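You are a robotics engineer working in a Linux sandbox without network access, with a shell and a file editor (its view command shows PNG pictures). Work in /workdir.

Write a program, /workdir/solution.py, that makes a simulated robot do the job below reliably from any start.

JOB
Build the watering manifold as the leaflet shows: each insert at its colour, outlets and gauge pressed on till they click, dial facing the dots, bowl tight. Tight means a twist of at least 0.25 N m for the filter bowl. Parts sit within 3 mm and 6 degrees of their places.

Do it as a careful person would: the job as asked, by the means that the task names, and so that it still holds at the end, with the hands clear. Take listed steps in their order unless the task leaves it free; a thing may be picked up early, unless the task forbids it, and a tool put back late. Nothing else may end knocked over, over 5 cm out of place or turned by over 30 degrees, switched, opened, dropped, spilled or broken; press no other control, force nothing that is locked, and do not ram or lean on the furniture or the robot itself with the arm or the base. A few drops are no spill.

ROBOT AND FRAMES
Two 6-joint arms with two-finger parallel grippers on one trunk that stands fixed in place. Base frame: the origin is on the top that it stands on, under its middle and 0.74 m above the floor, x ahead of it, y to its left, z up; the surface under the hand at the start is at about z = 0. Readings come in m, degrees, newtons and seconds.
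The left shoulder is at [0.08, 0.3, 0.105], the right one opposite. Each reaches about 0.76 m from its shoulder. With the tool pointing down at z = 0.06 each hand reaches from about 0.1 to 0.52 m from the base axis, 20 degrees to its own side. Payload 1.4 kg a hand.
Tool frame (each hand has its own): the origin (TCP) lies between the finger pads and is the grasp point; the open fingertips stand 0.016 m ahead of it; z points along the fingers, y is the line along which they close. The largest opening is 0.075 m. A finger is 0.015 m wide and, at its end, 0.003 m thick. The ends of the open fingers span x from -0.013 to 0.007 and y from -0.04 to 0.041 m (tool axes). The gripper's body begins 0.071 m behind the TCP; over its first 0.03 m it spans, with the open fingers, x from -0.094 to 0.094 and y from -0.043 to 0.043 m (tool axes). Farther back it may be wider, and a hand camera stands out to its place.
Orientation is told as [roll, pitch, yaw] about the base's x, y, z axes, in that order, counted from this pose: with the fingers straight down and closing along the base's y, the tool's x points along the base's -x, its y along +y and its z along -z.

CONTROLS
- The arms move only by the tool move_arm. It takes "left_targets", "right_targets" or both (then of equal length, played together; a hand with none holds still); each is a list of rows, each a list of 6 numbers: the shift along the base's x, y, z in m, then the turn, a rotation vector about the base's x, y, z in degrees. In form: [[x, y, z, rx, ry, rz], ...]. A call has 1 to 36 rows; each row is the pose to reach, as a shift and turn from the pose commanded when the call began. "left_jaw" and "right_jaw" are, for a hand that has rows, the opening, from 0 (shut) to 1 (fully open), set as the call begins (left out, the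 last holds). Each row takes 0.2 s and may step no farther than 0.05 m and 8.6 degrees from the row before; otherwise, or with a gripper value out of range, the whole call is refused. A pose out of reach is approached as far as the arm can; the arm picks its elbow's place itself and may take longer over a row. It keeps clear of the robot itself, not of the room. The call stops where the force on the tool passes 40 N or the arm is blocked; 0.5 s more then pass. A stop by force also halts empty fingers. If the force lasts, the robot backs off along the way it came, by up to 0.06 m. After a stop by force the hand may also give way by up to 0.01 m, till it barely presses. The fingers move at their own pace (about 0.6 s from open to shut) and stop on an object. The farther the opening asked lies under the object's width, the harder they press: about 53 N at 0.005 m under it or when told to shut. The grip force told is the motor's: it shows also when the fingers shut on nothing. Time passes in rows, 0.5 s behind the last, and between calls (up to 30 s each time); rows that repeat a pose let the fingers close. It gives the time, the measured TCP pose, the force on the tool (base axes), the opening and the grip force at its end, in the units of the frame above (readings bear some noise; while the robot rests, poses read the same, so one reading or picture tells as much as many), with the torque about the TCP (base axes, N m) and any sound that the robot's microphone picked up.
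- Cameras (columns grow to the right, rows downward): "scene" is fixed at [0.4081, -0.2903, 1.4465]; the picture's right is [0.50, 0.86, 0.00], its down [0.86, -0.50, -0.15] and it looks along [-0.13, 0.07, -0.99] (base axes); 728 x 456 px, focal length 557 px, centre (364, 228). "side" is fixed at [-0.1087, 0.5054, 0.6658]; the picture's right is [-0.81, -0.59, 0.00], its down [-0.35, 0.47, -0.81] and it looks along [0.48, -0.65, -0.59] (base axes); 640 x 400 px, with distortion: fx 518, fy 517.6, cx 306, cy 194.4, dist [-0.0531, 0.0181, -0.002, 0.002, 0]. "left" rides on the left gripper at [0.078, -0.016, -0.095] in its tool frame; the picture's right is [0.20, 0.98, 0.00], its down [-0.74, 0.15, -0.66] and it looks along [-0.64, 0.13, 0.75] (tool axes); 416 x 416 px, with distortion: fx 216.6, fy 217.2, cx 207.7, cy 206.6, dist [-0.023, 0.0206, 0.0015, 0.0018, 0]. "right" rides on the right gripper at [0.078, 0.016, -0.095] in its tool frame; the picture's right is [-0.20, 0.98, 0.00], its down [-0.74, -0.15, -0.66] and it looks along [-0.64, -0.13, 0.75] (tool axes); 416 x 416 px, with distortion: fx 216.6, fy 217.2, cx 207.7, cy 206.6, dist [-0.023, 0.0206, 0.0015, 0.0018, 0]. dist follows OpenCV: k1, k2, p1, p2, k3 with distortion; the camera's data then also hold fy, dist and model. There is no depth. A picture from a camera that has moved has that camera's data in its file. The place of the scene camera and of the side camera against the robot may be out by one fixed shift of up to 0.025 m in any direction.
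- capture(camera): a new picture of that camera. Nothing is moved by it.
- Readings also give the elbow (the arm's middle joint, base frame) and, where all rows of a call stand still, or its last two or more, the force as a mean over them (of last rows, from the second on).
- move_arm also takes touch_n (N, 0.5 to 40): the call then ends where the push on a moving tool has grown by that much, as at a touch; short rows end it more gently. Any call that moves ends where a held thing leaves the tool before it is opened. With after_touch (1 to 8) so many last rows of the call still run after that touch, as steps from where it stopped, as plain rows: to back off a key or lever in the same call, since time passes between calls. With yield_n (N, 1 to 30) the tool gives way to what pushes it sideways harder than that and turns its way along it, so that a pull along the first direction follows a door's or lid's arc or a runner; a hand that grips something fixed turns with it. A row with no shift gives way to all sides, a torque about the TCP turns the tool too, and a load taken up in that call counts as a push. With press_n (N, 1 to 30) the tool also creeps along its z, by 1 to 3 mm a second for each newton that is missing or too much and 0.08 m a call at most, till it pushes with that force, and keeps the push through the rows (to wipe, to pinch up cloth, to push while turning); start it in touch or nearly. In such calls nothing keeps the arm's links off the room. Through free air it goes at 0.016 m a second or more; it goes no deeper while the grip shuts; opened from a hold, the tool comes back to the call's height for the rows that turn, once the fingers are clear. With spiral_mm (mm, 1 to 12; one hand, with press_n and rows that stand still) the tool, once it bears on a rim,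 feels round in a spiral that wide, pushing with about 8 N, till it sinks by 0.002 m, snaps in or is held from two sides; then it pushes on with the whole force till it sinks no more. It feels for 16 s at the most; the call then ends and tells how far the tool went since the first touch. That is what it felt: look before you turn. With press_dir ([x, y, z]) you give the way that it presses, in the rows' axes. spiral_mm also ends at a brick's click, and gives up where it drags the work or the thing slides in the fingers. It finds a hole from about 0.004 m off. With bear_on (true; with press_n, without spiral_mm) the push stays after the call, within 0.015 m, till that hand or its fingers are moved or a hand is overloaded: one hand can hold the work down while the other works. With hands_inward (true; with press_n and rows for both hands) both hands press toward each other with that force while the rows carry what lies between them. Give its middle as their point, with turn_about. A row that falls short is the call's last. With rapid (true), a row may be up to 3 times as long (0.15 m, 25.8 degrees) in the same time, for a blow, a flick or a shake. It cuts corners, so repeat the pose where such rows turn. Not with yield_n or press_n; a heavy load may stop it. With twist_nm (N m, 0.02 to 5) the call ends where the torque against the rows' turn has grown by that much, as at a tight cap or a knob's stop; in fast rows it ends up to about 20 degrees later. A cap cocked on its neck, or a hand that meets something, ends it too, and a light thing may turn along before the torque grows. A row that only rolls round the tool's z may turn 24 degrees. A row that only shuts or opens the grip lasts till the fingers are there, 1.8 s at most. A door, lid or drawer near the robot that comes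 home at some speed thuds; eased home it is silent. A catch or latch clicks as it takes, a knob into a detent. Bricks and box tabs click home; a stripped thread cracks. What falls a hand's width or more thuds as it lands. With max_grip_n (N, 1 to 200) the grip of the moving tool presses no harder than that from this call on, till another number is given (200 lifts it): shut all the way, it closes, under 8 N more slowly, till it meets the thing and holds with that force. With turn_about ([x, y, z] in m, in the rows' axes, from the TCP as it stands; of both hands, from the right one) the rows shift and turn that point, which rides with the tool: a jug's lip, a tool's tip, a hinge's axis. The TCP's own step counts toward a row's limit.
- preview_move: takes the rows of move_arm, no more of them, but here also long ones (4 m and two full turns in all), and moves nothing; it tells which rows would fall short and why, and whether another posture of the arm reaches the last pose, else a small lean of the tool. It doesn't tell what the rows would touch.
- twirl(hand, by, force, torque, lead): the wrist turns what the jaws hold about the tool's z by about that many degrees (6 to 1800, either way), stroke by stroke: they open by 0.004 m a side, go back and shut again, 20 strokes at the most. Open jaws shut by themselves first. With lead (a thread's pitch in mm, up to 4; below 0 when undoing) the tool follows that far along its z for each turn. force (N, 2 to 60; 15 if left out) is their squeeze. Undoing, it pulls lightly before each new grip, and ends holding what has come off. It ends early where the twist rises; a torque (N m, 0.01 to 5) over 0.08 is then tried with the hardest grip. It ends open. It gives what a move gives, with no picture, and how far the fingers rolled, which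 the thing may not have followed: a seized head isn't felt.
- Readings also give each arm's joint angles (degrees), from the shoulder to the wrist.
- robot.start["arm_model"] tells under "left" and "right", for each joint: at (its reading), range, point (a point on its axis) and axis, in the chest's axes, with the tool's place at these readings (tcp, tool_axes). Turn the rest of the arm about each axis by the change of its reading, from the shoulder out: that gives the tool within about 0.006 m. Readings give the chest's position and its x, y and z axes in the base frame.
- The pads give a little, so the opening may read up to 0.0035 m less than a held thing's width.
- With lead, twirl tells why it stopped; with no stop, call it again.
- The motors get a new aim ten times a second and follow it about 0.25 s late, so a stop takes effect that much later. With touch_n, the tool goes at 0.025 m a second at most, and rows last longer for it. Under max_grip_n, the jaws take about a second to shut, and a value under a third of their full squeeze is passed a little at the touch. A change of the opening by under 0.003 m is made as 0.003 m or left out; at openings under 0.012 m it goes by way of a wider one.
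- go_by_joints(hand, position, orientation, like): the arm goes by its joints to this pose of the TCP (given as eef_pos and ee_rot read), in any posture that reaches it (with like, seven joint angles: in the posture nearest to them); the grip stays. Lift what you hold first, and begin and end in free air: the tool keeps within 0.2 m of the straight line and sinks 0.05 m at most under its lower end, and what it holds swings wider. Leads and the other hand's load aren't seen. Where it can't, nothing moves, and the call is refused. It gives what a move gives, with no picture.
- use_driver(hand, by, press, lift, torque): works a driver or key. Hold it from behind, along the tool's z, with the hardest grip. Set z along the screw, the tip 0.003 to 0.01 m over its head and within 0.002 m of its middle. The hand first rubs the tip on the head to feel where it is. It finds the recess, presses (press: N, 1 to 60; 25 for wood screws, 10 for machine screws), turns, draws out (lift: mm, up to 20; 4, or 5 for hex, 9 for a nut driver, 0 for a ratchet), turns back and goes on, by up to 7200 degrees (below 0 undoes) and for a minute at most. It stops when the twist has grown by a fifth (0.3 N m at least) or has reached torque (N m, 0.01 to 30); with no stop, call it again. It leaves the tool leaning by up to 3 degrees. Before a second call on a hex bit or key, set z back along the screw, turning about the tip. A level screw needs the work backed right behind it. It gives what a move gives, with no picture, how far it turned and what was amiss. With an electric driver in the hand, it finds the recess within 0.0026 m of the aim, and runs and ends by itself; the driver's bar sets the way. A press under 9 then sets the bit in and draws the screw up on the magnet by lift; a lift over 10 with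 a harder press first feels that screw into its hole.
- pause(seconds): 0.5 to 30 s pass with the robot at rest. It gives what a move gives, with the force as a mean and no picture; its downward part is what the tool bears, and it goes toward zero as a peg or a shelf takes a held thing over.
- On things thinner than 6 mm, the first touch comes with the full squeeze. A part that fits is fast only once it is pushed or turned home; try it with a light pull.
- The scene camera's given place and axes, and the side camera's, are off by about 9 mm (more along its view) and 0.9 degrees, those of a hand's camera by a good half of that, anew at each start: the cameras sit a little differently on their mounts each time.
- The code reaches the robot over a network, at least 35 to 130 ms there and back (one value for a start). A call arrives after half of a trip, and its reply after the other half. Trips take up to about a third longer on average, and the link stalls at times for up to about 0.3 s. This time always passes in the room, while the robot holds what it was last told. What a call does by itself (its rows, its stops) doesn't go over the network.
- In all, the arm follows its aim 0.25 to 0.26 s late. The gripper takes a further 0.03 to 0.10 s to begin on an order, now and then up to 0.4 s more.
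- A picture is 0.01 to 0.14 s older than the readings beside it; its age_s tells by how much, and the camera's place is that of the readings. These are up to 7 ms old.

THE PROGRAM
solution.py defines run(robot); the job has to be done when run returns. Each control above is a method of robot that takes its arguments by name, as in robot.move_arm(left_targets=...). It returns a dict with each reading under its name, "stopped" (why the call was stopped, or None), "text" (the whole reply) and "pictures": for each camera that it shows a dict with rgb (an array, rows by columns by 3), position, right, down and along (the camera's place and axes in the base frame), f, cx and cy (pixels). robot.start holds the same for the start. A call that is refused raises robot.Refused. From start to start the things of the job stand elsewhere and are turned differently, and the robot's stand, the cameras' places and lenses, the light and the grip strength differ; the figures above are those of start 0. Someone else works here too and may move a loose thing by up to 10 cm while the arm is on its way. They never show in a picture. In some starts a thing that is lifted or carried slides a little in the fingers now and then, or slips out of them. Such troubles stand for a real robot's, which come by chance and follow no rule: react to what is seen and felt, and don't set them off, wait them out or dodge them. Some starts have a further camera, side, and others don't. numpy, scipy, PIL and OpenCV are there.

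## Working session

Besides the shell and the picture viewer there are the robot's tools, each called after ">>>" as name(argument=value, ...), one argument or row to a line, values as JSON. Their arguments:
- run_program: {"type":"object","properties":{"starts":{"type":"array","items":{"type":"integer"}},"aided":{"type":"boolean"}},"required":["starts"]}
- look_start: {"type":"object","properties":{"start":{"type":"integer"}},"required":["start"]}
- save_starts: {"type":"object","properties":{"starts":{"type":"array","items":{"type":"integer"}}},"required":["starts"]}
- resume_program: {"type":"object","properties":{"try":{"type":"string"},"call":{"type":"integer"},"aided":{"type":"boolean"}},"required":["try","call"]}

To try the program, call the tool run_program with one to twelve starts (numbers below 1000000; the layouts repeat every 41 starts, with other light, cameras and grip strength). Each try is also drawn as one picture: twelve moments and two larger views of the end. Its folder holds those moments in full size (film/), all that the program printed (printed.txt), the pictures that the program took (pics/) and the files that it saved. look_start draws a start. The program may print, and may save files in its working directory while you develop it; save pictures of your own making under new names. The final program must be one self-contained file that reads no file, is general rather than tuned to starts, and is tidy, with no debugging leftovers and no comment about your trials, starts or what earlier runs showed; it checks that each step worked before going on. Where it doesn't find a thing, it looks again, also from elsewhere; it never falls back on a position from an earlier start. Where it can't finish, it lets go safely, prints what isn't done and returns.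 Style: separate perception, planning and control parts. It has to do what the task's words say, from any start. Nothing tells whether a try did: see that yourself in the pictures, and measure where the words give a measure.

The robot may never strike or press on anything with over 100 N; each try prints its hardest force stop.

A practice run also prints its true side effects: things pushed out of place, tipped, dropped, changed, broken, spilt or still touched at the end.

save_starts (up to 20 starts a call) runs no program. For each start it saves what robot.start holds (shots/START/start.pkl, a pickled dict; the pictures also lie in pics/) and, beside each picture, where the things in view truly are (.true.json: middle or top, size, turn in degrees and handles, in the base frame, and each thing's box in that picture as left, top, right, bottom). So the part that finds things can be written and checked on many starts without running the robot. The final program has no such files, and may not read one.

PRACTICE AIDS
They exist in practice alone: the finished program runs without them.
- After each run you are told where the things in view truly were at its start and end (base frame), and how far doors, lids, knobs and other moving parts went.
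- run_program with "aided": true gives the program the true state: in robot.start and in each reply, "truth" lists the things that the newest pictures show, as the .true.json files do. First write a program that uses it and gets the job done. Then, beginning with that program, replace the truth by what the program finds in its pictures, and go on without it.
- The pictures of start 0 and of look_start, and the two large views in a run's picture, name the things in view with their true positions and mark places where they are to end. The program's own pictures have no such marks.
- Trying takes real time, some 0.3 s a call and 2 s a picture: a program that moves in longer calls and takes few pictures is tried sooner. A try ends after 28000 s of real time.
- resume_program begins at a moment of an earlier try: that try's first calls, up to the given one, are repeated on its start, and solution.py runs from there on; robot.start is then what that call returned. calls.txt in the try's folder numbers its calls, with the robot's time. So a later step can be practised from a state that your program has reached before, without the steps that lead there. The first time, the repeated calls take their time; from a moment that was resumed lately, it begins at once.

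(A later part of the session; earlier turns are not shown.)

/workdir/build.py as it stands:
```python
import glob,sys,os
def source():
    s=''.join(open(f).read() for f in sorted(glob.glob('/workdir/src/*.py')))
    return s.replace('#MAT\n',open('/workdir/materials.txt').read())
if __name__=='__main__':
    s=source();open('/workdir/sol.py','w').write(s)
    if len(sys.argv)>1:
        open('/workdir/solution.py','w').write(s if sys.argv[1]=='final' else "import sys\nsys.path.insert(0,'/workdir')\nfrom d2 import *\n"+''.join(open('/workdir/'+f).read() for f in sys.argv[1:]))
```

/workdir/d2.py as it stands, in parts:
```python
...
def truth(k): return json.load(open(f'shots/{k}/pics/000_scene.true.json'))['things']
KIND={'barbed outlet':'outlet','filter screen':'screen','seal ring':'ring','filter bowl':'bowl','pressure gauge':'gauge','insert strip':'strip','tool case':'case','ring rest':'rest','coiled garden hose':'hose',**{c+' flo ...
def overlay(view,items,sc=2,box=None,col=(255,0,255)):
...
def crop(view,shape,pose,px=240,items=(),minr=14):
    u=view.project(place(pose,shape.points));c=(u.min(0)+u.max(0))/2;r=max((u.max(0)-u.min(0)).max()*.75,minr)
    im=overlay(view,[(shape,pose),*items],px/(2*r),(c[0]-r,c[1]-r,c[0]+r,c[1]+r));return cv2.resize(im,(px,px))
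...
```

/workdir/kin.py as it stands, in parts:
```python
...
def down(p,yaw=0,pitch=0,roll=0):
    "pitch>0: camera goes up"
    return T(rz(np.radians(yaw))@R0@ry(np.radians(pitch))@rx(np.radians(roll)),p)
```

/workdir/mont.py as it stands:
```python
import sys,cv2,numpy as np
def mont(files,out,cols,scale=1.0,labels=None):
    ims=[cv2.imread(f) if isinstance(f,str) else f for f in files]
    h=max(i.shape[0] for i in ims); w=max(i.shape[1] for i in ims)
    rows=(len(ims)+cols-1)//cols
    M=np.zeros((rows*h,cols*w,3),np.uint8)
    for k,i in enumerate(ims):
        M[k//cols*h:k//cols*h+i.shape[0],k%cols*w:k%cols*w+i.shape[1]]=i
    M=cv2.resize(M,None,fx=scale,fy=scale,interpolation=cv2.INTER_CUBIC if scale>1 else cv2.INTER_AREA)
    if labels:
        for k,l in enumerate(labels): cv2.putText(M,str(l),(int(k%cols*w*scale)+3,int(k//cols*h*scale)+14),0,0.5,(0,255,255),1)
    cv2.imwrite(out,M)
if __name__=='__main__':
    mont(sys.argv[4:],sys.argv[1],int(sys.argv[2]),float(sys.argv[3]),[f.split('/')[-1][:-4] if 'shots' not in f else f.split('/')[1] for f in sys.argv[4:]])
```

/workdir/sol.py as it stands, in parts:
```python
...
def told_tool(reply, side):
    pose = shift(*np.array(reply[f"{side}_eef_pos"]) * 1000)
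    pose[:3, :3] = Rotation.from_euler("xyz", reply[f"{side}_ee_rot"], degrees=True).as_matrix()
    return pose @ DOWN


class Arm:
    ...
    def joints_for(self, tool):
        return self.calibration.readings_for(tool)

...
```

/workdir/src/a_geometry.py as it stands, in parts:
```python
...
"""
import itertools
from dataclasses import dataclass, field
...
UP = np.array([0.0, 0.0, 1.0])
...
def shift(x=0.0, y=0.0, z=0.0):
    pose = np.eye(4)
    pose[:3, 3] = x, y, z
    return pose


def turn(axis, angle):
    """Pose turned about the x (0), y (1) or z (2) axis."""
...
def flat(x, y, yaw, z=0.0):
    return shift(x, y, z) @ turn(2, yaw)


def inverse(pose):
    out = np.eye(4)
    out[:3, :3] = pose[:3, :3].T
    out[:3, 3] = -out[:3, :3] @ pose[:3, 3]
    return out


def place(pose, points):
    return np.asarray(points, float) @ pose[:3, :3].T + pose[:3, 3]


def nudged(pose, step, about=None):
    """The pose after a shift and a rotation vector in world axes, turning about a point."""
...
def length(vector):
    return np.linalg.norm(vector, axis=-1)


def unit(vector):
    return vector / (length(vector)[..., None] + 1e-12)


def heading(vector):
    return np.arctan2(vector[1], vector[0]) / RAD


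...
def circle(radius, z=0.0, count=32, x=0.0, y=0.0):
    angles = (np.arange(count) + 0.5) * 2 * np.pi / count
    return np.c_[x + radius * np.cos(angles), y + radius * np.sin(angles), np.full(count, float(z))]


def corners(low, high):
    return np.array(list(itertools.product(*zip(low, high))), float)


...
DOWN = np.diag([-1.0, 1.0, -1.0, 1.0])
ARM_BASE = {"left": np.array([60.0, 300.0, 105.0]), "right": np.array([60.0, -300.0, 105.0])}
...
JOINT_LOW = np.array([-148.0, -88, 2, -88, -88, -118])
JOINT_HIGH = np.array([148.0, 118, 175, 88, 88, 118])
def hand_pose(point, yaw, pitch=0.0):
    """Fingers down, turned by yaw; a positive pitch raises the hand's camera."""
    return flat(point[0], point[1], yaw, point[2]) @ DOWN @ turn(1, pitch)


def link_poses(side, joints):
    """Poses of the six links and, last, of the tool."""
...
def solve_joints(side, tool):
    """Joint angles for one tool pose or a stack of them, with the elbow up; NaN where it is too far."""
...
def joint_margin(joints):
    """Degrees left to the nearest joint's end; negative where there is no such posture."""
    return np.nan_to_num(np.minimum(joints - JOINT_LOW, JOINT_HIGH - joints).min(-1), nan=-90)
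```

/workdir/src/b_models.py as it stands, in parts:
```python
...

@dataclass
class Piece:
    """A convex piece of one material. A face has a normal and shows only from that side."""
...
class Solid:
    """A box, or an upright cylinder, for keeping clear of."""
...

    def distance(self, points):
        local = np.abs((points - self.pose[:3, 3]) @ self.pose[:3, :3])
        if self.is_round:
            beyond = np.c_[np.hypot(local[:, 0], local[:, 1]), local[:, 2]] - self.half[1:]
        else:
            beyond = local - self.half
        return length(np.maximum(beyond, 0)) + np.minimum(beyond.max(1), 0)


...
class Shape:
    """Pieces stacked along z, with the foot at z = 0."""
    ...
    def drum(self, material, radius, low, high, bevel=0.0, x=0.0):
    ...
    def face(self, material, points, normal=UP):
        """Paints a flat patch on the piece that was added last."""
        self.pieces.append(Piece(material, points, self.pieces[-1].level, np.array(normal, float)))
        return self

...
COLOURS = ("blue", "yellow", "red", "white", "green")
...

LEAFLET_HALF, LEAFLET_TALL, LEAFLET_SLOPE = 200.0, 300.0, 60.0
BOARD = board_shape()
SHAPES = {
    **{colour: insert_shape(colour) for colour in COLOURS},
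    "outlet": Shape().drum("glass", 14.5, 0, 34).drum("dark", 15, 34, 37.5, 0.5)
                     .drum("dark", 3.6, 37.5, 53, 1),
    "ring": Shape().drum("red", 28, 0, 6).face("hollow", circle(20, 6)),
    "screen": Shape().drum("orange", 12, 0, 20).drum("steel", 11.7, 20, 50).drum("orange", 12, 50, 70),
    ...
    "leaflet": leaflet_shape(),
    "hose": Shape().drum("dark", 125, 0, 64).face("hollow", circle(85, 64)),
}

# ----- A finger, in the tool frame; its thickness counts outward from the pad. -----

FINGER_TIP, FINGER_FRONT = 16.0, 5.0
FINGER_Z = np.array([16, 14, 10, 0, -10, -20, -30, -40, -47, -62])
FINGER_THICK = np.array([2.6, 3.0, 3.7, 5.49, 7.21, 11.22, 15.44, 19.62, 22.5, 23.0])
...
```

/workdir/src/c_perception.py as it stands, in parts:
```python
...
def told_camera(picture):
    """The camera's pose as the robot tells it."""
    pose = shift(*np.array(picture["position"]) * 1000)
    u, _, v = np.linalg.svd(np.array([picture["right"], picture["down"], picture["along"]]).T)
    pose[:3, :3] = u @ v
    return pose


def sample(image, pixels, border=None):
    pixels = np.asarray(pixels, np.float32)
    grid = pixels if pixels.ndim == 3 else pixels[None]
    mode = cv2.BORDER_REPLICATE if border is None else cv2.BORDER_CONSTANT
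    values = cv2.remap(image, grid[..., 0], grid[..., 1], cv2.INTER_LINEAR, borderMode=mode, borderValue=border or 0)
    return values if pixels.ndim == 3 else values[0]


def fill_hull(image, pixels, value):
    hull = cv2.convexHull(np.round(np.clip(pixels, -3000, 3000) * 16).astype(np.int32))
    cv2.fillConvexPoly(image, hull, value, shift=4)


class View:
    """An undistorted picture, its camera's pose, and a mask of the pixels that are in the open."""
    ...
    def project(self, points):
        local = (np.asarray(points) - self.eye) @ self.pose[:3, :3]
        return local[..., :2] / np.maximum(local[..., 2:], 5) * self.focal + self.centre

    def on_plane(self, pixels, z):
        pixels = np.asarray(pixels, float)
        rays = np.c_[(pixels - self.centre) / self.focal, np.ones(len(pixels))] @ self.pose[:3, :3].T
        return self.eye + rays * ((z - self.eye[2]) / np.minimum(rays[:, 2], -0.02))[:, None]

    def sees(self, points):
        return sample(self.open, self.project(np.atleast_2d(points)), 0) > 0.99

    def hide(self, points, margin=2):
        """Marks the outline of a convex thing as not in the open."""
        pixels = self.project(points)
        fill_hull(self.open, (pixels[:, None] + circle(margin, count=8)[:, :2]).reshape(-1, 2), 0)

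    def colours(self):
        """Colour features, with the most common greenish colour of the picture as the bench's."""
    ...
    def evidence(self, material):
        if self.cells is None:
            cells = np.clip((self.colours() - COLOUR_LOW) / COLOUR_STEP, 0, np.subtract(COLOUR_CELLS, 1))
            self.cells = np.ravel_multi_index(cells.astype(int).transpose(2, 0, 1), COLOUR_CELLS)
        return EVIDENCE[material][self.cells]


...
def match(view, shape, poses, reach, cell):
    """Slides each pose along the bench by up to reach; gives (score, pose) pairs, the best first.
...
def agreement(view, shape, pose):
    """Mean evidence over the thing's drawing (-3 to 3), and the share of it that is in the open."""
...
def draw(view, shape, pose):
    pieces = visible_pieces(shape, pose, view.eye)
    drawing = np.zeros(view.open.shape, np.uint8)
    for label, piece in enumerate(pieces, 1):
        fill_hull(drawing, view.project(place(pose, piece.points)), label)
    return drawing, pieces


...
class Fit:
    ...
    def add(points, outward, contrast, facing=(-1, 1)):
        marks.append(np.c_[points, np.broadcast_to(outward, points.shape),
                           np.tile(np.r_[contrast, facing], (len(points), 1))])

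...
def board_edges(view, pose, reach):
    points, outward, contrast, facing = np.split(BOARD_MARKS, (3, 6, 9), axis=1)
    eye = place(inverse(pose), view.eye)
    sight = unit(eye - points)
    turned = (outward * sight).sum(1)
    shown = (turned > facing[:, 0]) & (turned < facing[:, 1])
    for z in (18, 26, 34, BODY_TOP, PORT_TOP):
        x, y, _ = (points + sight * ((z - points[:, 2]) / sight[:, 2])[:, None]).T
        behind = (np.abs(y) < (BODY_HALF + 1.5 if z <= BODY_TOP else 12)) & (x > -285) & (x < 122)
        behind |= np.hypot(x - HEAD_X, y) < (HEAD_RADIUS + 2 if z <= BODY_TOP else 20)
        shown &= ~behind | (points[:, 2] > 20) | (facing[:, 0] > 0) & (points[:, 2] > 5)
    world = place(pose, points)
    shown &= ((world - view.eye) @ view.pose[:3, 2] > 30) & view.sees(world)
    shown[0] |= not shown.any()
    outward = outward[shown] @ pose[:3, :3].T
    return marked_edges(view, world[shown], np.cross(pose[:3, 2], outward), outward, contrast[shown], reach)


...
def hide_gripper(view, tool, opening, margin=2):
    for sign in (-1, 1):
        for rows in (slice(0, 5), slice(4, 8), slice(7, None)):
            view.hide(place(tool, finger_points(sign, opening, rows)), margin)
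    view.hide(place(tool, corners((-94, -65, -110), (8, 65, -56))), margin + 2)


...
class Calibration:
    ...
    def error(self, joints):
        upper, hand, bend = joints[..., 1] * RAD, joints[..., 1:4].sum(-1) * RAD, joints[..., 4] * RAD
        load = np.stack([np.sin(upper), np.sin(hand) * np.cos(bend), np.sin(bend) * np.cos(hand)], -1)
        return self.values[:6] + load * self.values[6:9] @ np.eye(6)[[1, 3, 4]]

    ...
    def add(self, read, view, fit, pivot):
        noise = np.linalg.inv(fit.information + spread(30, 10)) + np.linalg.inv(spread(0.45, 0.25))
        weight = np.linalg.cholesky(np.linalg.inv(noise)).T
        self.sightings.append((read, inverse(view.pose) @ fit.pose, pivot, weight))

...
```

View /workdir/v/a.png

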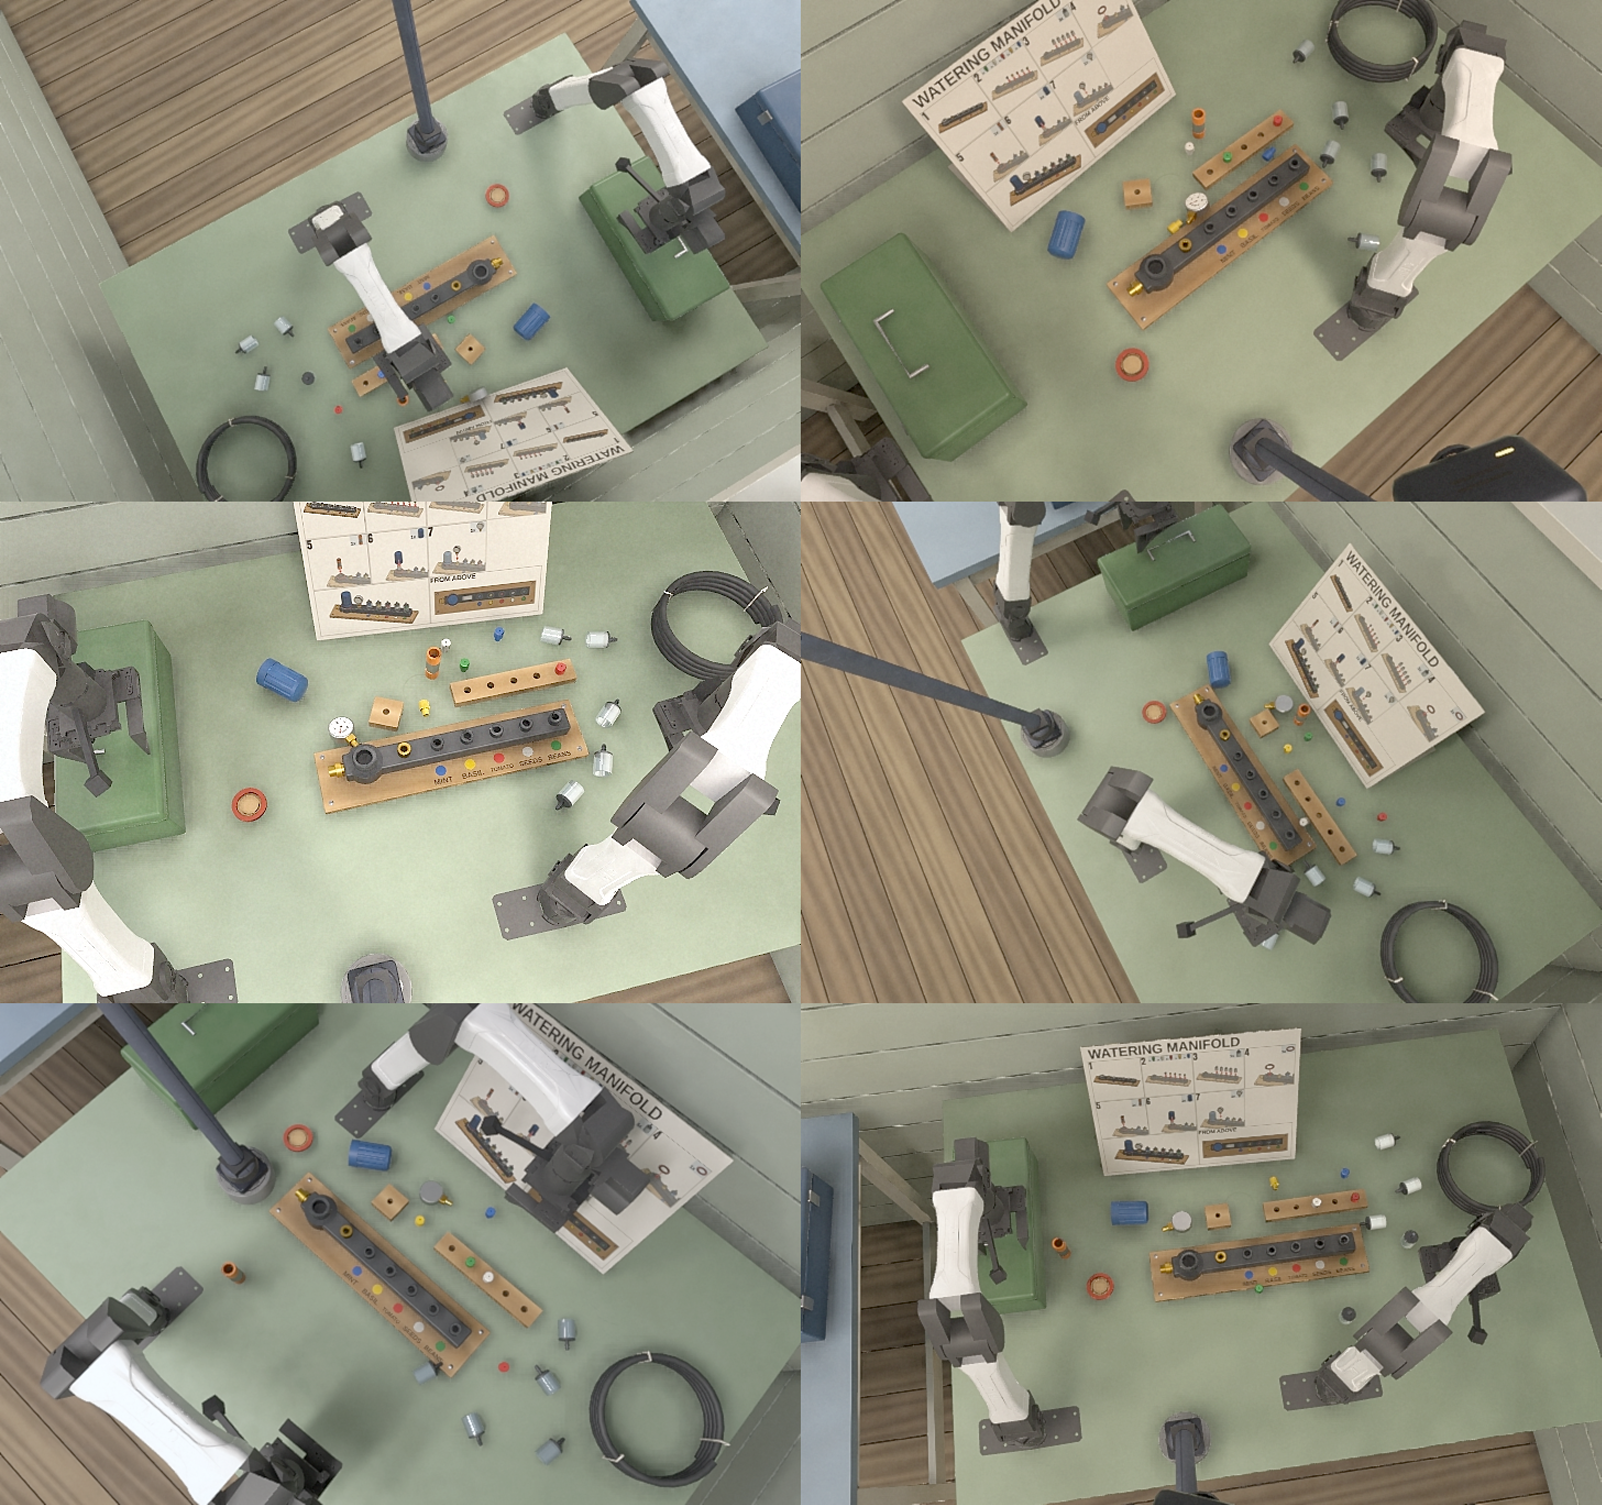

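```bash
cd /workdir && python3 - <<'EOF'
s=open('src/b_models.py').read()
a=s.index('    def distance(self, points)');b=s.index('@dataclass\nclass Shape')
s=s[:a].rstrip()+'\n\n\n'+s[b:]
s=s.replace('''# ----- A finger, in the tool frame''','''PARTS = {**dict.fromkeys(COLOURS, 1), "outlet": 5, "ring": 1, "screen": 1, "bowl": 1, "gauge": 1}


@dataclass(eq=False)
class Thing:
    kind: str
    pose: np.ndarray
    mounted: bool = False

    @property
    def shape(self):
        return BOARD if self.kind == "board" else SHAPES[self.kind]

    @property
    def middle(self):
        return place(self.pose, self.shape.middle)

    @property
    def points(self):
        return place(self.pose, self.shape.points)

    @property
    def solids(self):
        return [Solid(self.pose @ solid.pose, solid.half, solid.is_round) for solid in self.shape.solids]


def lying(kind, x, y, yaw, z=0.0, flip=False):
    """A part on its side, with its middle over (x, y) and its top end toward yaw; a gauge dial up, or flipped."""
    shape = SHAPES[kind]
    rise = shape.points[:, 1].max()
    return flat(x, y, yaw, z + rise) @ turn(1, 90) @ turn(2, 90 if flip else -90) @ shift(z=-shape.middle[2])


# ----- A finger, in the tool frame''')
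open('src/b_models.py','w').write(s)
EOF
cat > src/d_planning.py <<'EOF'


# ======================================================================================
# Planning
# ======================================================================================

class Room:
    """The solids that an arm has to keep clear of."""

    def __init__(self, solids):
        poses = np.array([solid.pose for solid in solids])
        self.axes, self.centres = poses[:, :3, :3], poses[:, :3, 3]
        self.half = np.array([solid.half for solid in solids], float)
        self.is_round = np.array([solid.is_round for solid in solids])
        self.extent = (np.abs(self.axes) @ self.half[..., None])[..., 0]

    def gaps(self, points, margins=0.0, enough=25.0):
        """The least gap between the points and each solid that is near them."""
        low, high = ((points.T - margins).min(1) - enough, (points.T + margins).max(1) + enough)
        near = ((self.centres + self.extent > low) & (self.centres - self.extent < high)).all(1)
        local = np.abs((points - self.centres[near, None]) @ self.axes[near])
        is_round = self.is_round[near]
        local[is_round, :, 0] = np.hypot(local[is_round, :, 0], local[is_round, :, 1])
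        local[is_round, :, 1] = -1e3
        beyond = local - self.half[near, None]
        distance = length(np.maximum(beyond, 0)) + np.minimum(beyond.max(2), 0)
        return np.r_[(distance - margins).min(1), enough]


# ----- The room that the robot takes. -----

def lattice(low, high, spacing):
    """Points on the faces of a box."""
    lines = [np.linspace(a, b, int(np.ceil((b - a) / spacing)) + 1) for a, b in zip(low, high)]
    points = np.array(list(itertools.product(*lines)))
    return points[(np.isclose(points, low) | np.isclose(points, high)).any(1)]


@functools.lru_cache(maxsize=None)
def hand_points(side, narrowest, widest):
    """Points of the hand in the tool frame, for a range of openings, and a margin for each."""
    points = []
    for z in (16, 13, 9, 4, -2, -9, -17, -26, -38, -51, -64):
        back = max(-7 - (FINGER_TIP - z) * 88 / 67, -95)
        outer = widest / 2 + np.interp(-z, -FINGER_Z, FINGER_THICK)
        for x in np.linspace(back, 7, int((7 - back) / (4.5 + (FINGER_TIP - z) / 8)) + 2):
            points += [(x, sign * y, z) for sign in (-1, 1) for y in {narrowest / 2, widest / 2, outer}]
    aside = 16 if side == "right" else -16
    camera = [(x, aside + y, z) for x, z in ((86, -86), (101, -108), (90, -125), (62, -102), (35, -115))
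              for y in (-18, 0, 18)]
    points = np.vstack([points, lattice((-92, -45, -130), (4, 45, -71), 20), camera])
    return points, 1 + 6 * np.minimum((FINGER_TIP - points[:, 2]) / 90, 1)


def limb_points(links):
    """Centres of balls of LIMB_RADIUS that hold the forearm and the wrist."""
    elbow, crank = links[2][:3, 3], place(links[2], (-60, 0, 60))
    return np.vstack([elbow, np.linspace(crank, links[3][:3, 3], 4), links[4][:3, 3], place(links[5], (0, 0, 30))])


LIMB_RADIUS = 42.0


def to_segment(points, start, end):
    line = end - start
    return length(points - start - np.outer(np.clip((points - start) @ line / (line @ line), 0, 1), line))


def stand_solids():
    """The arms' feet and the mast between them."""
    solids = [Solid(shift(-50, 0, 35), np.array([55.0, 55, 35]), True),
              Solid(shift(-50, 0, 500), np.array([35.0, 35, 500]), True)]
    for x, y, _ in ARM_BASE.values():
        solids += [Solid(shift(x, y, 10), np.array([42.0, 105, 12])),
                   Solid(shift(x, y, 70), np.array([58.0, 58, 70]), True)]
    return solids


def arm_solids(side, joints):
    links = link_poses(side, joints)
    balls = np.vstack([np.linspace(links[1][:3, 3], links[2][:3, 3], 4), limb_points(links)])
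    return [Solid(shift(*ball), np.full(3, LIMB_RADIUS + 12), True) for ball in balls] + [
        Solid(links[-1] @ shift(-44, 0, -57), np.array([62.0, 70, 83])),
        Solid(links[-1] @ shift(60, 0, -105), np.array([55.0, 45, 35]))]


def clearances(arm, room, joints, hand):
    """Height of the hand over the bench, and the gaps of hand and arm to the room and to itself."""
    links = link_poses(arm.side, joints + arm.calibration.error(joints))
    local, margins = hand
    foot = arm.calibration.values[9:12]
    points, limbs = place(links[-1], local), limb_points(links)
    own = min(to_segment(points, links[1][:3, 3], links[2][:3, 3]).min(), to_segment(points, *limbs[[1, 4]]).min())
    gaps = np.r_[room.gaps(points + foot, margins), room.gaps(limbs + foot, LIMB_RADIUS), own - LIMB_RADIUS]
    return min((points[:, 2] - margins).min(), limbs[:, 2].min() - LIMB_RADIUS) + foot[2], gaps


# ----- Routes through free air. -----

def raised(arm, joints, hand, height):
    """Joints that hold the hand's lowest point at the height, straight up if the arm can."""
    tool = arm.calibration.tool(joints)
    if place(tool, hand[0])[:, 2].min() >= height:
        return joints
    outward = unit((tool[:3, 3] - ARM_BASE[arm.side]) * (1, 1, 0))
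    for tilt, back in sorted(itertools.product(range(0, 61, 5), range(0, 151, 25)), key=lambda way: way[0] + way[1] / 2):
        pose = nudged(tool, np.r_[-back * outward, tilt * np.cross(outward, UP)])
        option = arm.joints_for(shift(z=height - place(pose, hand[0])[:, 2].min()) @ pose)
        if joint_margin(option) > 1:
            return option
    return joints


def is_free(arm, room, path, hand, wanted):
    """Whether the path keeps the wanted gap, or near its ends the gap that it has there."""
    steps = [path[0]]
    for start, end in zip(path, path[1:]):
        count = int(np.abs((end - start) * (1, 1, 1, 0.6, 0.5, 0.3)).max() / 2.5) + 1
        steps += list(np.linspace(start, end, count + 1)[1:])
    run = np.r_[0, np.cumsum(np.abs(np.diff(steps, axis=0)).max(1))]

    def least(joints):
        height, gaps = clearances(arm, room, joints, hand)
        return min(height, gaps.min())

    needed = np.minimum(wanted, np.minimum(least(steps[0]) + run / 2, least(steps[-1]) + (run[-1] - run) / 2) - 3)
    order = np.random.default_rng(0).permutation(len(steps))
    return all(least(steps[k]) >= needed[k] for k in order)


def plan_route(arm, room, goal, hand, cruise=95.0):
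    """Joint waypoints from where the arm is to the goal: up, across and down. None if there is none."""
    start, random = arm.joints, np.random.default_rng(0)
    for wanted in (18, 8):
        for height in cruise + np.array([0, 35, 70, 120, 180]):
            first, last = raised(arm, start, hand, height), raised(arm, goal, hand, height)
            path = [start, first, raised(arm, (first + last) / 2, hand, height), last, goal]
            if is_free(arm, room, path, hand, wanted):
                return path[1:]
        for scatter in np.linspace(5, 40, 120):
            first, last = (raised(arm, end, hand, random.uniform(0, cruise + 60)) for end in (start, goal))
            middle = np.clip((first + last) / 2 + random.normal(size=6) * scatter, JOINT_LOW + 3, JOINT_HIGH - 3)
            path = [start, first, raised(arm, middle, hand, cruise), last, goal]
            if is_free(arm, room, path, hand, wanted):
                return path[1:]
    return None


# ----- Places to look from. -----

def viewpoints(arm, room, point, distances, hand, floor=70.0):
    """Joint angles that show the point in the open part of the hand's picture, the handiest first."""
    radial = heading(point - ARM_BASE[arm.side])
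    options = list(itertools.product(distances, range(-105, 106, 15), range(-45, 36, 10), (-25, 0, 25)))
    mount = arm.calibration.mount
    tools = np.array([hand_pose((0, 0, 0), radial + yaw, pitch) @ turn(0, roll) for _, yaw, pitch, roll in options])
    sights = tools[:, :3, :3] @ mount[:3, :3] @ unit(np.array([0.03, -0.42, 1]))
    eyes = point - sights * np.array(options)[:, :1]
    tools[:, :3, 3] = eyes - tools[:, :3, :3] @ mount[:3, 3]
    joints = arm.joints_for(tools)
    cost = (np.array(options)[:, 0] / 60 + 9 * (1 + sights[:, 2]) + length((joints - arm.joints) / 90)
            + np.abs(np.array(options)[:, 3]) / 50)
    for k in np.argsort(np.where(joint_margin(joints) > 3, cost, np.inf))[:(joint_margin(joints) > 3).sum()]:
        height, gaps = clearances(arm, room, joints[k], hand)
        ray = point - np.outer(np.arange(25, options[k][0], 8), sights[k])
        if height > floor and gaps.min() > 20 and room.gaps(ray).min() > 6:
            yield joints[k]


# ----- Grasps, and chains of them that bring a part to its place. -----

@dataclass(eq=False)
class Grasp:
    """hold is the part's pose in the tool frame; tilt is the hand's against the part's axis."""
    hold: np.ndarray
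    width: float
    opening: float
    tilt: float
    cost: float


TIP, PAD, DEEP, DEEPEST = (1, 12.5), (-1, 10), (-5, 0), (-9, -14)
TILTS = (0, -12, -24, -34, -42, -50, -58, 12, 24, 34, 40, 46, 54, -70, -90, -110, 70, 90, 110)
# For each part: width, turn about its axis, and where on the axis which spot of the pads goes.
GRIPS = {
    **dict.fromkeys(COLOURS, [(17, 0, 20, PAD), (17, 0, 21, TIP), (17, 0, 24, TIP)]),
    "outlet": [(30, 0, 26, PAD), (30, 0, 30, PAD), (30, 0, 22, DEEP)],
    "ring": [(56, 0, 4.5, (0, 13)), (56, 0, 5.5, (3, 14.5))],
    "screen": [(24, 0, 56, PAD), (24, 0, 42, PAD)],
    "bowl": [(49, 0, 52, PAD), (49, 0, 50, DEEP), (49, 0, 45, DEEPEST)],
    "gauge": [(20, spin, 45, PAD) for spin in (0, 180)]
             + [(44, spin, 45, pad) for spin in (90, -90) for pad in (PAD, TIP)],
}


@functools.lru_cache(maxsize=None)
def grasps_for(kind):
    grasps = []
    for rank, (width, spin, height, (x, z)) in enumerate(GRIPS[kind]):
        for tilt, (slack, extra) in itertools.product(TILTS, ((13, 0), (7, 0.8))):
            tool = flat(0, 0, spin, height) @ DOWN @ turn(1, tilt) @ shift(-x, 0, -z)
            grasps.append(Grasp(inverse(tool), width, width + slack, tilt, extra + 0.1 * rank))
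    return grasps


@dataclass(eq=False)
class Station:
    """A way for a part to rest. Any of the poses will do; the hand comes and goes from rise mm above."""
    poses: np.ndarray
    rise: float = 25.0
    cost: float = 0.0
    max_tilt: float = 180.0
    seat: object = None


def spins(kind, pose):
    """The poses that look the same as this one."""
    return np.array([pose @ turn(2, angle) for angle in ([0] if kind == "gauge" else range(0, 360, 15))])


@dataclass
class Transfer:
    """One pick and one put, each as the pose of the tool."""
    arm: object
    grasp: Grasp
    pick: np.ndarray
    put: np.ndarray
    station: Station


def posture_costs(arm, station, grasps):
    """For each grasp and pose of a station: the tool's pose, the joints and how awkward they are."""
    tools = station.poses[None] @ np.array([inverse(grasp.hold) for grasp in grasps])[:, None]
    joints = arm.joints_for(tools)
    margin = np.minimum(joint_margin(joints), joint_margin(arm.joints_for(shift(z=station.rise) @ tools)))
    tilts = np.array([[grasp.tilt] for grasp in grasps])
    cost = 1.5 * np.exp(-margin / 4) + np.abs(joints[..., 5]) / 400 + 3 * np.abs(tools[..., 2, 1])
    if station.seat is not None:
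        cost = cost + np.abs(tilts) / 60 + np.maximum(-tilts - 20, 0) / 25
    possible = (margin > 1.5) & (tools[..., 2, 2] < -0.4) & (np.abs(tools[..., 2, 1]) < 0.5)
    return tools, joints, np.where(possible & (np.abs(tilts) <= station.max_tilt), cost, np.inf)


def plan_transfers(kind, stations, arms, rooms, arm_costs, give=0.0):
    """The first transfer of the best chain from the first station to the last, or None.

    The chain is chosen by the cost of the postures; its clearances are then checked, and it
    is chosen anew until all its links have been checked. The hand may overlap things by give.
    """
    grasps = grasps_for(kind)
    holds = list(itertools.product(range(len(arms)), range(len(grasps))))
    postures = [[posture_costs(arm, station, grasps) for arm in arms] for station in stations]
    costs = np.array([np.concatenate([cost.min(1) for _, _, cost in row]) for row in postures])
    hold_costs = np.array([2 + arm_costs[a] + grasps[g].cost for a, g in holds])
    rest_costs = np.array([station.cost for station in stations])
    checked = {}

    def check(node, hold):
        a, g = holds[hold]
        tools, joints, cost = (table[g] for table in postures[node][a])
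        hand = hand_points(arms[a].side, grasps[g].width, grasps[g].opening)
        costs[node, hold], checked[node, hold] = np.inf, None
        for k in np.argsort(cost):
            if cost[k] >= costs[node, hold] - 0.1:
                break
            height, gaps = clearances(arms[a], rooms[a], joints[k], hand)
            total = cost[k] + np.exp(-gaps / 4).sum()
            if height > -0.3 - give / 3 and gaps.min() > -give and total < costs[node, hold]:
                costs[node, hold], checked[node, hold] = total, tools[k]

    while True:
        to_go = np.r_[np.full(len(stations) - 1, np.inf), 0]
        for _ in range(4):
            putting = costs + (to_go + rest_costs)[:, None]
            putting[0] = np.inf
            picking = costs + hold_costs + putting.min(0)
            to_go[:-1] = picking.min(1)[:-1]
        if np.isinf(to_go[0]):
            return None
        node, links = 0, []
        while node != len(stations) - 1 and len(links) < 10:
            hold = picking[node].argmin()
            links += [(node, hold), (putting[:, hold].argmin(), hold)]
            node = links[-1][0]
        unchecked = [link for link in links if link not in checked]
        if not unchecked:
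            a, g = holds[links[0][1]]
            return Transfer(arms[a], grasps[g], checked[links[0]], checked[links[1]], stations[links[1][0]])
        for link in set(unchecked):
            check(*link)
EOF
sed -i 's/^import itertools/import functools\nimport itertools/' src/a_geometry.py; python3 build.py
```

```text
(no output)
```

```bash
cd /workdir && cat >> d2.py <<'EOF'
def robot_hide(v,S,margin=5):
    for side in('left','right'):
        q=solve_joints(side,told_tool(S,side));hide_arm(v,side,q,margin)
EOF
cat >> src/c_perception.py <<'EOF'


def hide_arm(view, side, joints, margin):
    """Hides an arm's foot, links and hand; margin is in mm."""
    links = link_poses(side, joints)
    foot = ARM_BASE[side] * (1, 1, 0)
    bends = [foot, links[1][:3, 3], links[2][:3, 3], place(links[2], (-60, 0, 60)), links[3][:3, 3], links[4][:3, 3]]
    ball = np.vstack([place(turn(axis, 90), circle(48 + margin, count=8)) for axis in range(3)])
    blocks = [np.vstack([a + ball, b + ball]) for a, b in zip(bends, bends[1:])]
    for pose, low, high in ((shift(*foot), (-38, -102, 0), (38, 102, 20)), (links[-1], (-95, -60, -166), (8, 60, -45)),
                            (links[-1], (-20, -45, -45), (8, 45, 16)), (links[-1], (0, -36, -135), (103, 36, -80))):
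        blocks.append(place(pose, corners(np.subtract(low, margin), np.add(high, margin))))
    for points in blocks:
        if view.in_front(points).all():
            view.hide(points, 0.5)
EOF
python3 - <<'EOF'
s=open('/workdir/src/c_perception.py').read()
s=s.replace('''    def sees(self, points):
        return sample(self.open, self.project(np.atleast_2d(points)), 0) > 0.99
''','''    def in_front(self, points):
        return (np.atleast_2d(points) - self.eye) @ self.pose[:3, 2] > 20

    def sees(self, points):
        return (sample(self.open, self.project(np.atleast_2d(points)), 0) > 0.99) & self.in_front(points)
''').replace("shown &= ((world - view.eye) @ view.pose[:3, 2] > 30) & view.sees(world)","shown &= view.sees(world)")
open('/workdir/src/c_perception.py','w').write(s)
EOF
python3 build.py; cat > t5.py <<'EOF'
# leaflet / case / hose / holder dimensions from the scene shots
from d2 import *
B=pickle.load(open('boards.pkl','rb'));ims=[]
for k in(3,13,36,14):
    S=start(k);p=S['pictures']['scene'];v=View(p,told_camera(p));robot_hide(v,S,15);items=[]
    for kind,poses,reach in(('leaflet',[flat(400,-100,a) for a in range(0,360,10)],550),('case',[flat(300,0,a) for a in range(0,180,10)],550),('hose',[flat(500,-450,0)],550)):
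        r=match(v,SHAPES[kind],poses,reach,10);P=r[0][1];r=match(v,SHAPES[kind],[P@turn(2,a) for a in range(-6,7,2)],30,4);P=r[0][1]
        print(k,kind,int(r[0][0]),P[:2,3],heading(P[:,0]).round(),np.round(agreement(v,SHAPES[kind],P),2));items.append((SHAPES[kind],P))
    ims.append(overlay(v,items,1.1,col=(0,0,255)))
mont(ims,'v/a.png',2)
EOF
python3 t5.py
```

```text
3 leaflet 283844 [ 574. -140.] -94.0 [2.31 1.01]
3 case 10363 [458. 350.] 22.0 [1.4  0.13]
3 hose 0 [1054. -742.] -6.0 [0. 0.]
13 leaflet 306389 [612. -90.] -84.0 [2.35 0.97]
13 case 147254 [476. 338.] 0.0 [2.2  0.98]
13 hose 4846 [ 566. -916.] 0.0 [1.39 0.07]
36 leaflet 311527 [ 592. -238.] -92.0 [2.41 1.02]
36 case 157942 [486. 244.] -2.0 [2.17 0.84]
36 hose 0 [  36. -810.] 0.0 [0. 0.]
14 leaflet 11105 [  72. -576.] -4.0 [1.49 0.9 ]
14 case 134053 [-258.  208.] 88.0 [2.64 0.6 ]
14 hose 4969 [  98. -426.] 6.0 [0.39 0.33]
```

View /workdir/v/a.png

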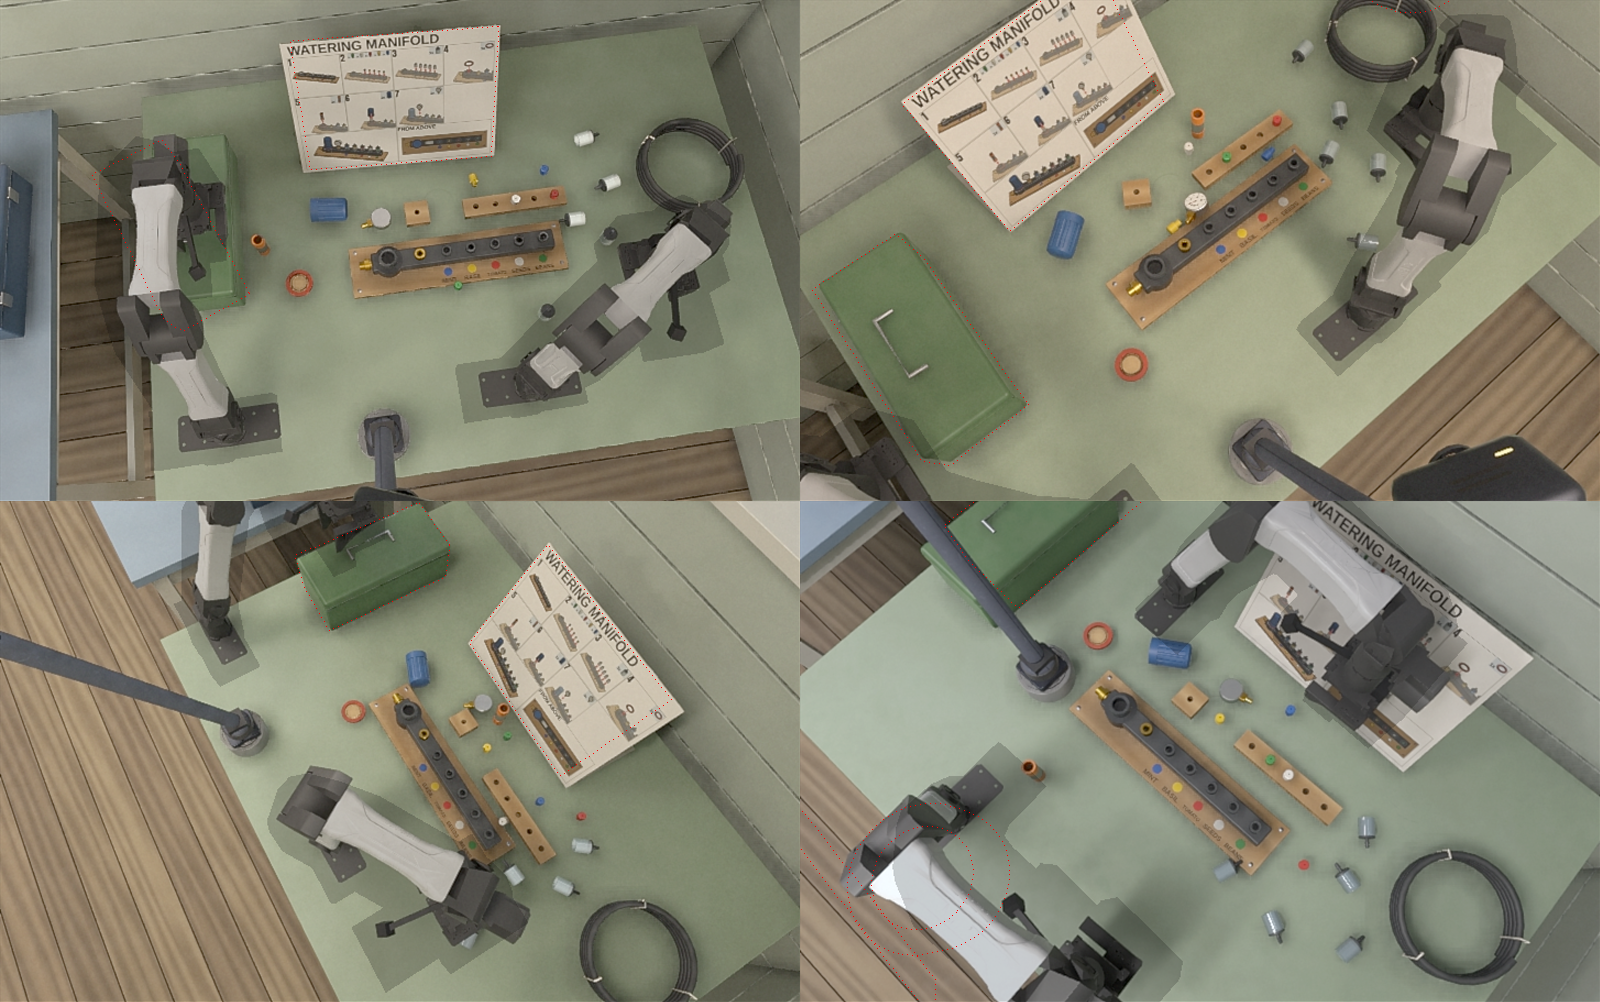

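```bash
cd /workdir && cat > t6.py <<'EOF'
from d2 import *
B=pickle.load(open('boards.pkl','rb'));D=[]
print([t for k in range(44) for t in truth(k) if 'hose' in t['name']][:2]);print({tuple(t['size']) for k in range(44) for t in truth(k) if 'hose' in t['name'] or 'rest' in t['name'] or 'case' in t['name']})
for k in range(44):
    S=start(k);p=S['pictures']['scene'];v=View(p,told_camera(p));b=B[k];v.pose=flat(*b[:2,3],heading(b[:,0]))@inverse(b)@v.pose
    P=match(v,SHAPES['leaflet'],[flat(550,-200,a) for a in range(-110,-69,5)],250,8)[0][1]
    m=cv2.morphologyEx((v.evidence('white')>0).astype(np.uint8),cv2.MORPH_CLOSE,np.ones((3,3)))
    roi=np.zeros_like(m);fill_hull(roi,v.project(place(P@turn(0,60),corners((-290,-30,0),(290,360,0)))),1);m*=roi
    n,l,st,_=cv2.connectedComponentsWithStats(m);i=1+st[1:,4].argmax();x,y,w,h,_=st[i]
    if min(x,y)<2 or x+w>v.size[0]-2 or y+h>v.size[1]-2: continue
    H=cv2.convexHull(np.argwhere(l==i)[:,::-1].astype(np.float32));Q=cv2.approxPolyDP(H,6,True)[:,0]
    if len(Q)==4:D.append((k,v,P,Q))
def res(x):
    r=[]
    for i,(k,v,P,Q) in enumerate(D):
        u=v.project(place(P@flat(*x[4+3*i:7+3*i])@shift(z=x[3])@turn(0,x[2]),[(a*x[0],b*x[1],0) for a in(-1,1) for b in(0,1)]))
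        r+=[(q-u[length(u-q).argmin()]) for q in Q]
    return np.ravel(r)
f=least_squares(res,np.r_[215,300,60,0,np.zeros(3*len(D))],loss='soft_l1');print(len(D),f.x[:4],np.median(np.abs(f.fun)))
for i,(k,v,P,Q) in enumerate(D):
    L=P@flat(*f.x[4+3*i:7+3*i]);b=B[k];print(k,L[:2,3].round(),heading(L[:,0]).round(),place(inverse(b),L[:3,3])[:2].round(),end=' | ')
EOF
python3 t6.py
```

```text
[{'name': 'coiled garden hose', 'centre': [0.46, -0.72, 0.032], 'size': [0.214, 0.214, 0.063], 'yaw': -90.0, 'tilt': 0, 'foot_top_z': [0.0, 0.063], 'box': [514, 39, 610, 121]}, {'name': 'coiled garden hose', 'centre': [0.46, -0.72, 0.032], 'size': [0.214, 0.214, 0.063], 'yaw': -90.0, 'tilt': 0, 'foot_top_z': [0.0, 0.063], 'box': [477, 0, 579, 75]}]
{(0.046, 0.046, 0.011), (0.214, 0.214, 0.063), (0.344, 0.154, 0.115)}Traceback (most recent call last):
  File "/workdir/t6.py", line 9, in <module>
    n,l,st,_=cv2.connectedComponentsWithStats(m);i=1+st[1:,4].argmax();x,y,w,h,_=st[i]
                                                     ~~~~~~~~~~~~~~~^^
ValueError: attempt to get argmax of an empty sequence
```

```bash
cd /workdir && sed -i 's/^for k in range(44):$/for k in set(range(41))-{14}:/; /^print(\[t for/d' t6.py && python3 t6.py
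```

```text
9 [207.16 297.4   60.72  16.13] 0.3126186972413407
3 [ 565. -132.] -94.0 [-168.  222.] | 5 [ 597. -292.] -92.0 [ 11. 250.] | 11 [ 554. -204.] -93.0 [-159.  248.] | 12 [ 593. -252.] -89.0 [-114.  266.] | 31 [ 615. -212.] -84.0 [-57. 261.] | 33 [ 612. -250.] -91.0 [-41. 252.] | 35 [582. -61.] -96.0 [-200.  240.] | 36 [ 574. -261.] -93.0 [-107.  221.] | 39 [ 607. -249.] -91.0 [-27. 273.] | 
```

```bash
cd /workdir && python3 - <<'EOF'
s=open('src/b_models.py').read()
s=s.replace('LEAFLET_HALF, LEAFLET_TALL, LEAFLET_SLOPE = 200.0,','LEAFLET_HALF, LEAFLET_TALL, LEAFLET_SLOPE = 210.0,')
s=s.replace('Shape().drum("dark", 125, 0, 64).face("hollow", circle(85, 64))','Shape().drum("dark", 107, 0, 63).face("hollow", circle(80, 32))')
open('src/b_models.py','w').write(s)
EOF
python3 build.py; cat > t7.py <<'EOF'
# labelled pixels
from d2 import *
import os
B=pickle.load(open('boards.pkl','rb'));LAB={};rng=np.random.default_rng(0);ims=[]
def collect(v,F,S,P,tag,src):
    d,pieces=draw(v,S,P)
    for m in {p.material for p in pieces}:
        M=np.isin(d,[i+1 for i,p in enumerate(pieces) if p.material==m]).astype(np.uint8)
        M=(cv2.erode(M,np.ones((3,3)))>0)&(v.open>0);x=F[M]
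        if len(x): LAB.setdefault((m,tag),[]).append((src,x[rng.permutation(len(x))[:60]]))
for k in sorted(map(int,os.listdir('shots'))):
    S=start(k)
    for cam in('scene','side','right','left'):
        if cam not in S['pictures']:continue
        p=S['pictures'][cam];v=View(p,told_camera(p))
        if cam in('left','right'): hide_gripper(v,told_tool(S,cam),75,10)
        F=v.colours()
        if cam=='scene' and k in B: collect(v,F,BOARD,B[k],'board',cam)
        for t in json.load(open(f'shots/{k}/pics/000_{cam}.true.json'))['things']:
            kind=KIND.get(t['name']);b=t.get('box')
            if kind is None or not b or 10<t['tilt']<85 or t['tilt']>95 or min(b[:2])<2 or b[2]>v.size[0]-2 or b[3]>v.size[1]-2: continue
            Sh=SHAPES[kind];c=np.array(t['centre'])*1000;K=np.array([[v.focal[0],0,v.centre[0]],[0,v.focal[1],v.centre[1]],[0,0,1]])
            u=cv2.undistortPoints(np.array([[[(b[0]+b[2])/2,(b[1]+b[3])/2]]]),K,np.array(p.get('dist',np.zeros(5)),float),P=K)[0]
            x,y,_=v.on_plane(u,c[2])[0]
            if np.hypot(x-c[0],y-c[1])>70: continue
            if t['tilt']<10: poses=[flat(x,y,a,t['foot_top_z'][0]*1000) for a in([t['yaw']] if kind!='gauge' else range(0,360,20))]
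            else: poses=[lying(kind,x,y,a,0,f) for a in range(0,360,15) for f in([0,1] if kind=='gauge' else[0])]
            P=match(v,Sh,poses,10 if kind not in('case','hose','strip') else 25,1.5 if kind not in('case','hose','strip') else 3)[0][1]
            a,sh=agreement(v,Sh,P)
            if a>(-.3 if kind in('outlet','gauge','white','screen') else .6) and sh>.8:
                collect(v,F,Sh,P,kind,cam)
                if kind in('outlet','gauge','white') and rng.random()<.2: ims.append(crop(v,Sh,P,130))
        if cam=='scene':
            P=match(v,SHAPES['leaflet'],[flat(550,-200,a) for a in range(-110,-69,5)],250,8)[0][1]
            if k%41!=14: collect(v,F,SHAPES['leaflet'],P,'leaflet',cam)
            u=v.project(np.c_[rng.uniform(120,540,100),rng.uniform(-600,100,100),np.zeros(100)]);x=sample(F.astype(np.float32),u);LAB.setdefault(('bench','b'),[]).append((cam,x[length(x[:,:2])<.13]))
pickle.dump(LAB,open('lab.pkl','wb'));mont(ims[:72],'v/a.png',12)
for key in sorted(LAB):
    x=np.vstack([a for s,a in LAB[key]]);print(key,len(LAB[key]),np.median(x,0),(np.percentile(x,84,0)-np.percentile(x,16,0))/2)
EOF
time python3 t7.py
```

```text
('bench', 'b') 46 [ 0. -0. -0.] [0.01 0.01 0.16]
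('blue', 'blue') 84 [-0.27  0.6  -0.37] [0.07 0.09 0.22]
('blue', 'board') 44 [-0.16  0.61 -0.37] [0.13 0.08 0.11]
('blue', 'bowl') 91 [-0.26  0.54 -0.45] [0.06 0.05 0.2 ]
('brass', 'board') 44 [ 0.31 -0.52 -0.41] [0.06 0.22 0.39]
('brass', 'gauge') 74 [ 0.27 -0.52 -0.43] [0.06 0.18 0.29]
('dark', 'board') 44 [ 0.08  0.18 -0.7 ] [0.02 0.03 0.16]
('dark', 'hose') 5 [ 0.07  0.15 -1.  ] [0.02 0.05 0.27]
('dark', 'outlet') 476 [ 0.04  0.13 -0.84] [0.03 0.06 0.25]
('glass', 'outlet') 522 [ 0.    0.16 -0.01] [0.02 0.04 0.26]
('green', 'board') 44 [-0.37 -0.41 -0.63] [0.13 0.04 0.12]
('green', 'case') 27 [-0.14 -0.14 -0.45] [0.04 0.06 0.22]
('green', 'green') 97 [-0.41 -0.36 -0.42] [0.11 0.08 0.26]
('hollow', 'hose') 5 [-0.    0.   -0.44] [0.02 0.04 0.26]
('hollow', 'ring') 71 [ 0.3  -0.16  0.03] [0.05 0.02 0.17]
('orange', 'screen') 82 [ 0.59 -0.42 -0.52] [0.12 0.19 0.43]
('red', 'board') 44 [ 1.06  0.02 -0.53] [0.13 0.07 0.14]
('red', 'red') 90 [ 0.94  0.03 -0.49] [0.18 0.07 0.2 ]
('red', 'ring') 71 [ 0.77 -0.06 -0.37] [0.08 0.03 0.11]
('shade', 'bowl') 1 [-0.17 -0.18 -0.44] [0.01 0.03 0.02]
('steel', 'gauge') 83 [ 0.07  0.15 -0.  ] [0.03 0.08 0.29]
('steel', 'screen') 75 [ 0.08 -0.   -0.46] [0.07 0.04 0.12]
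('white', 'board') 44 [0.12 0.11 0.16] [0.01 0.01 0.08]
('white', 'gauge') 9 [0.1  0.17 0.43] [0.01 0.03 0.18]
('white', 'leaflet') 44 [0.12 0.1  0.33] [0.02 0.03 0.3 ]
('white', 'white') 88 [0.11 0.11 0.31] [0.03 0.03 0.24]
('wood', 'board') 44 [ 0.31 -0.17 -0.21] [0.03 0.04 0.18]
('wood', 'rest') 20 [ 0.34 -0.15 -0.14] [0.23 0.05 0.26]
('wood', 'strip') 60 [ 0.31 -0.2  -0.17] [0.03 0.05 0.21]
('yellow', 'board') 44 [ 0.27 -0.93 -0.12] [0.01 0.22 0.16]
('yellow', 'yellow') 92 [ 0.24 -0.79 -0.07] [0.03 0.24 0.23]
real	0m48.248s
user	0m46.371s
sys	0m0.261s
```

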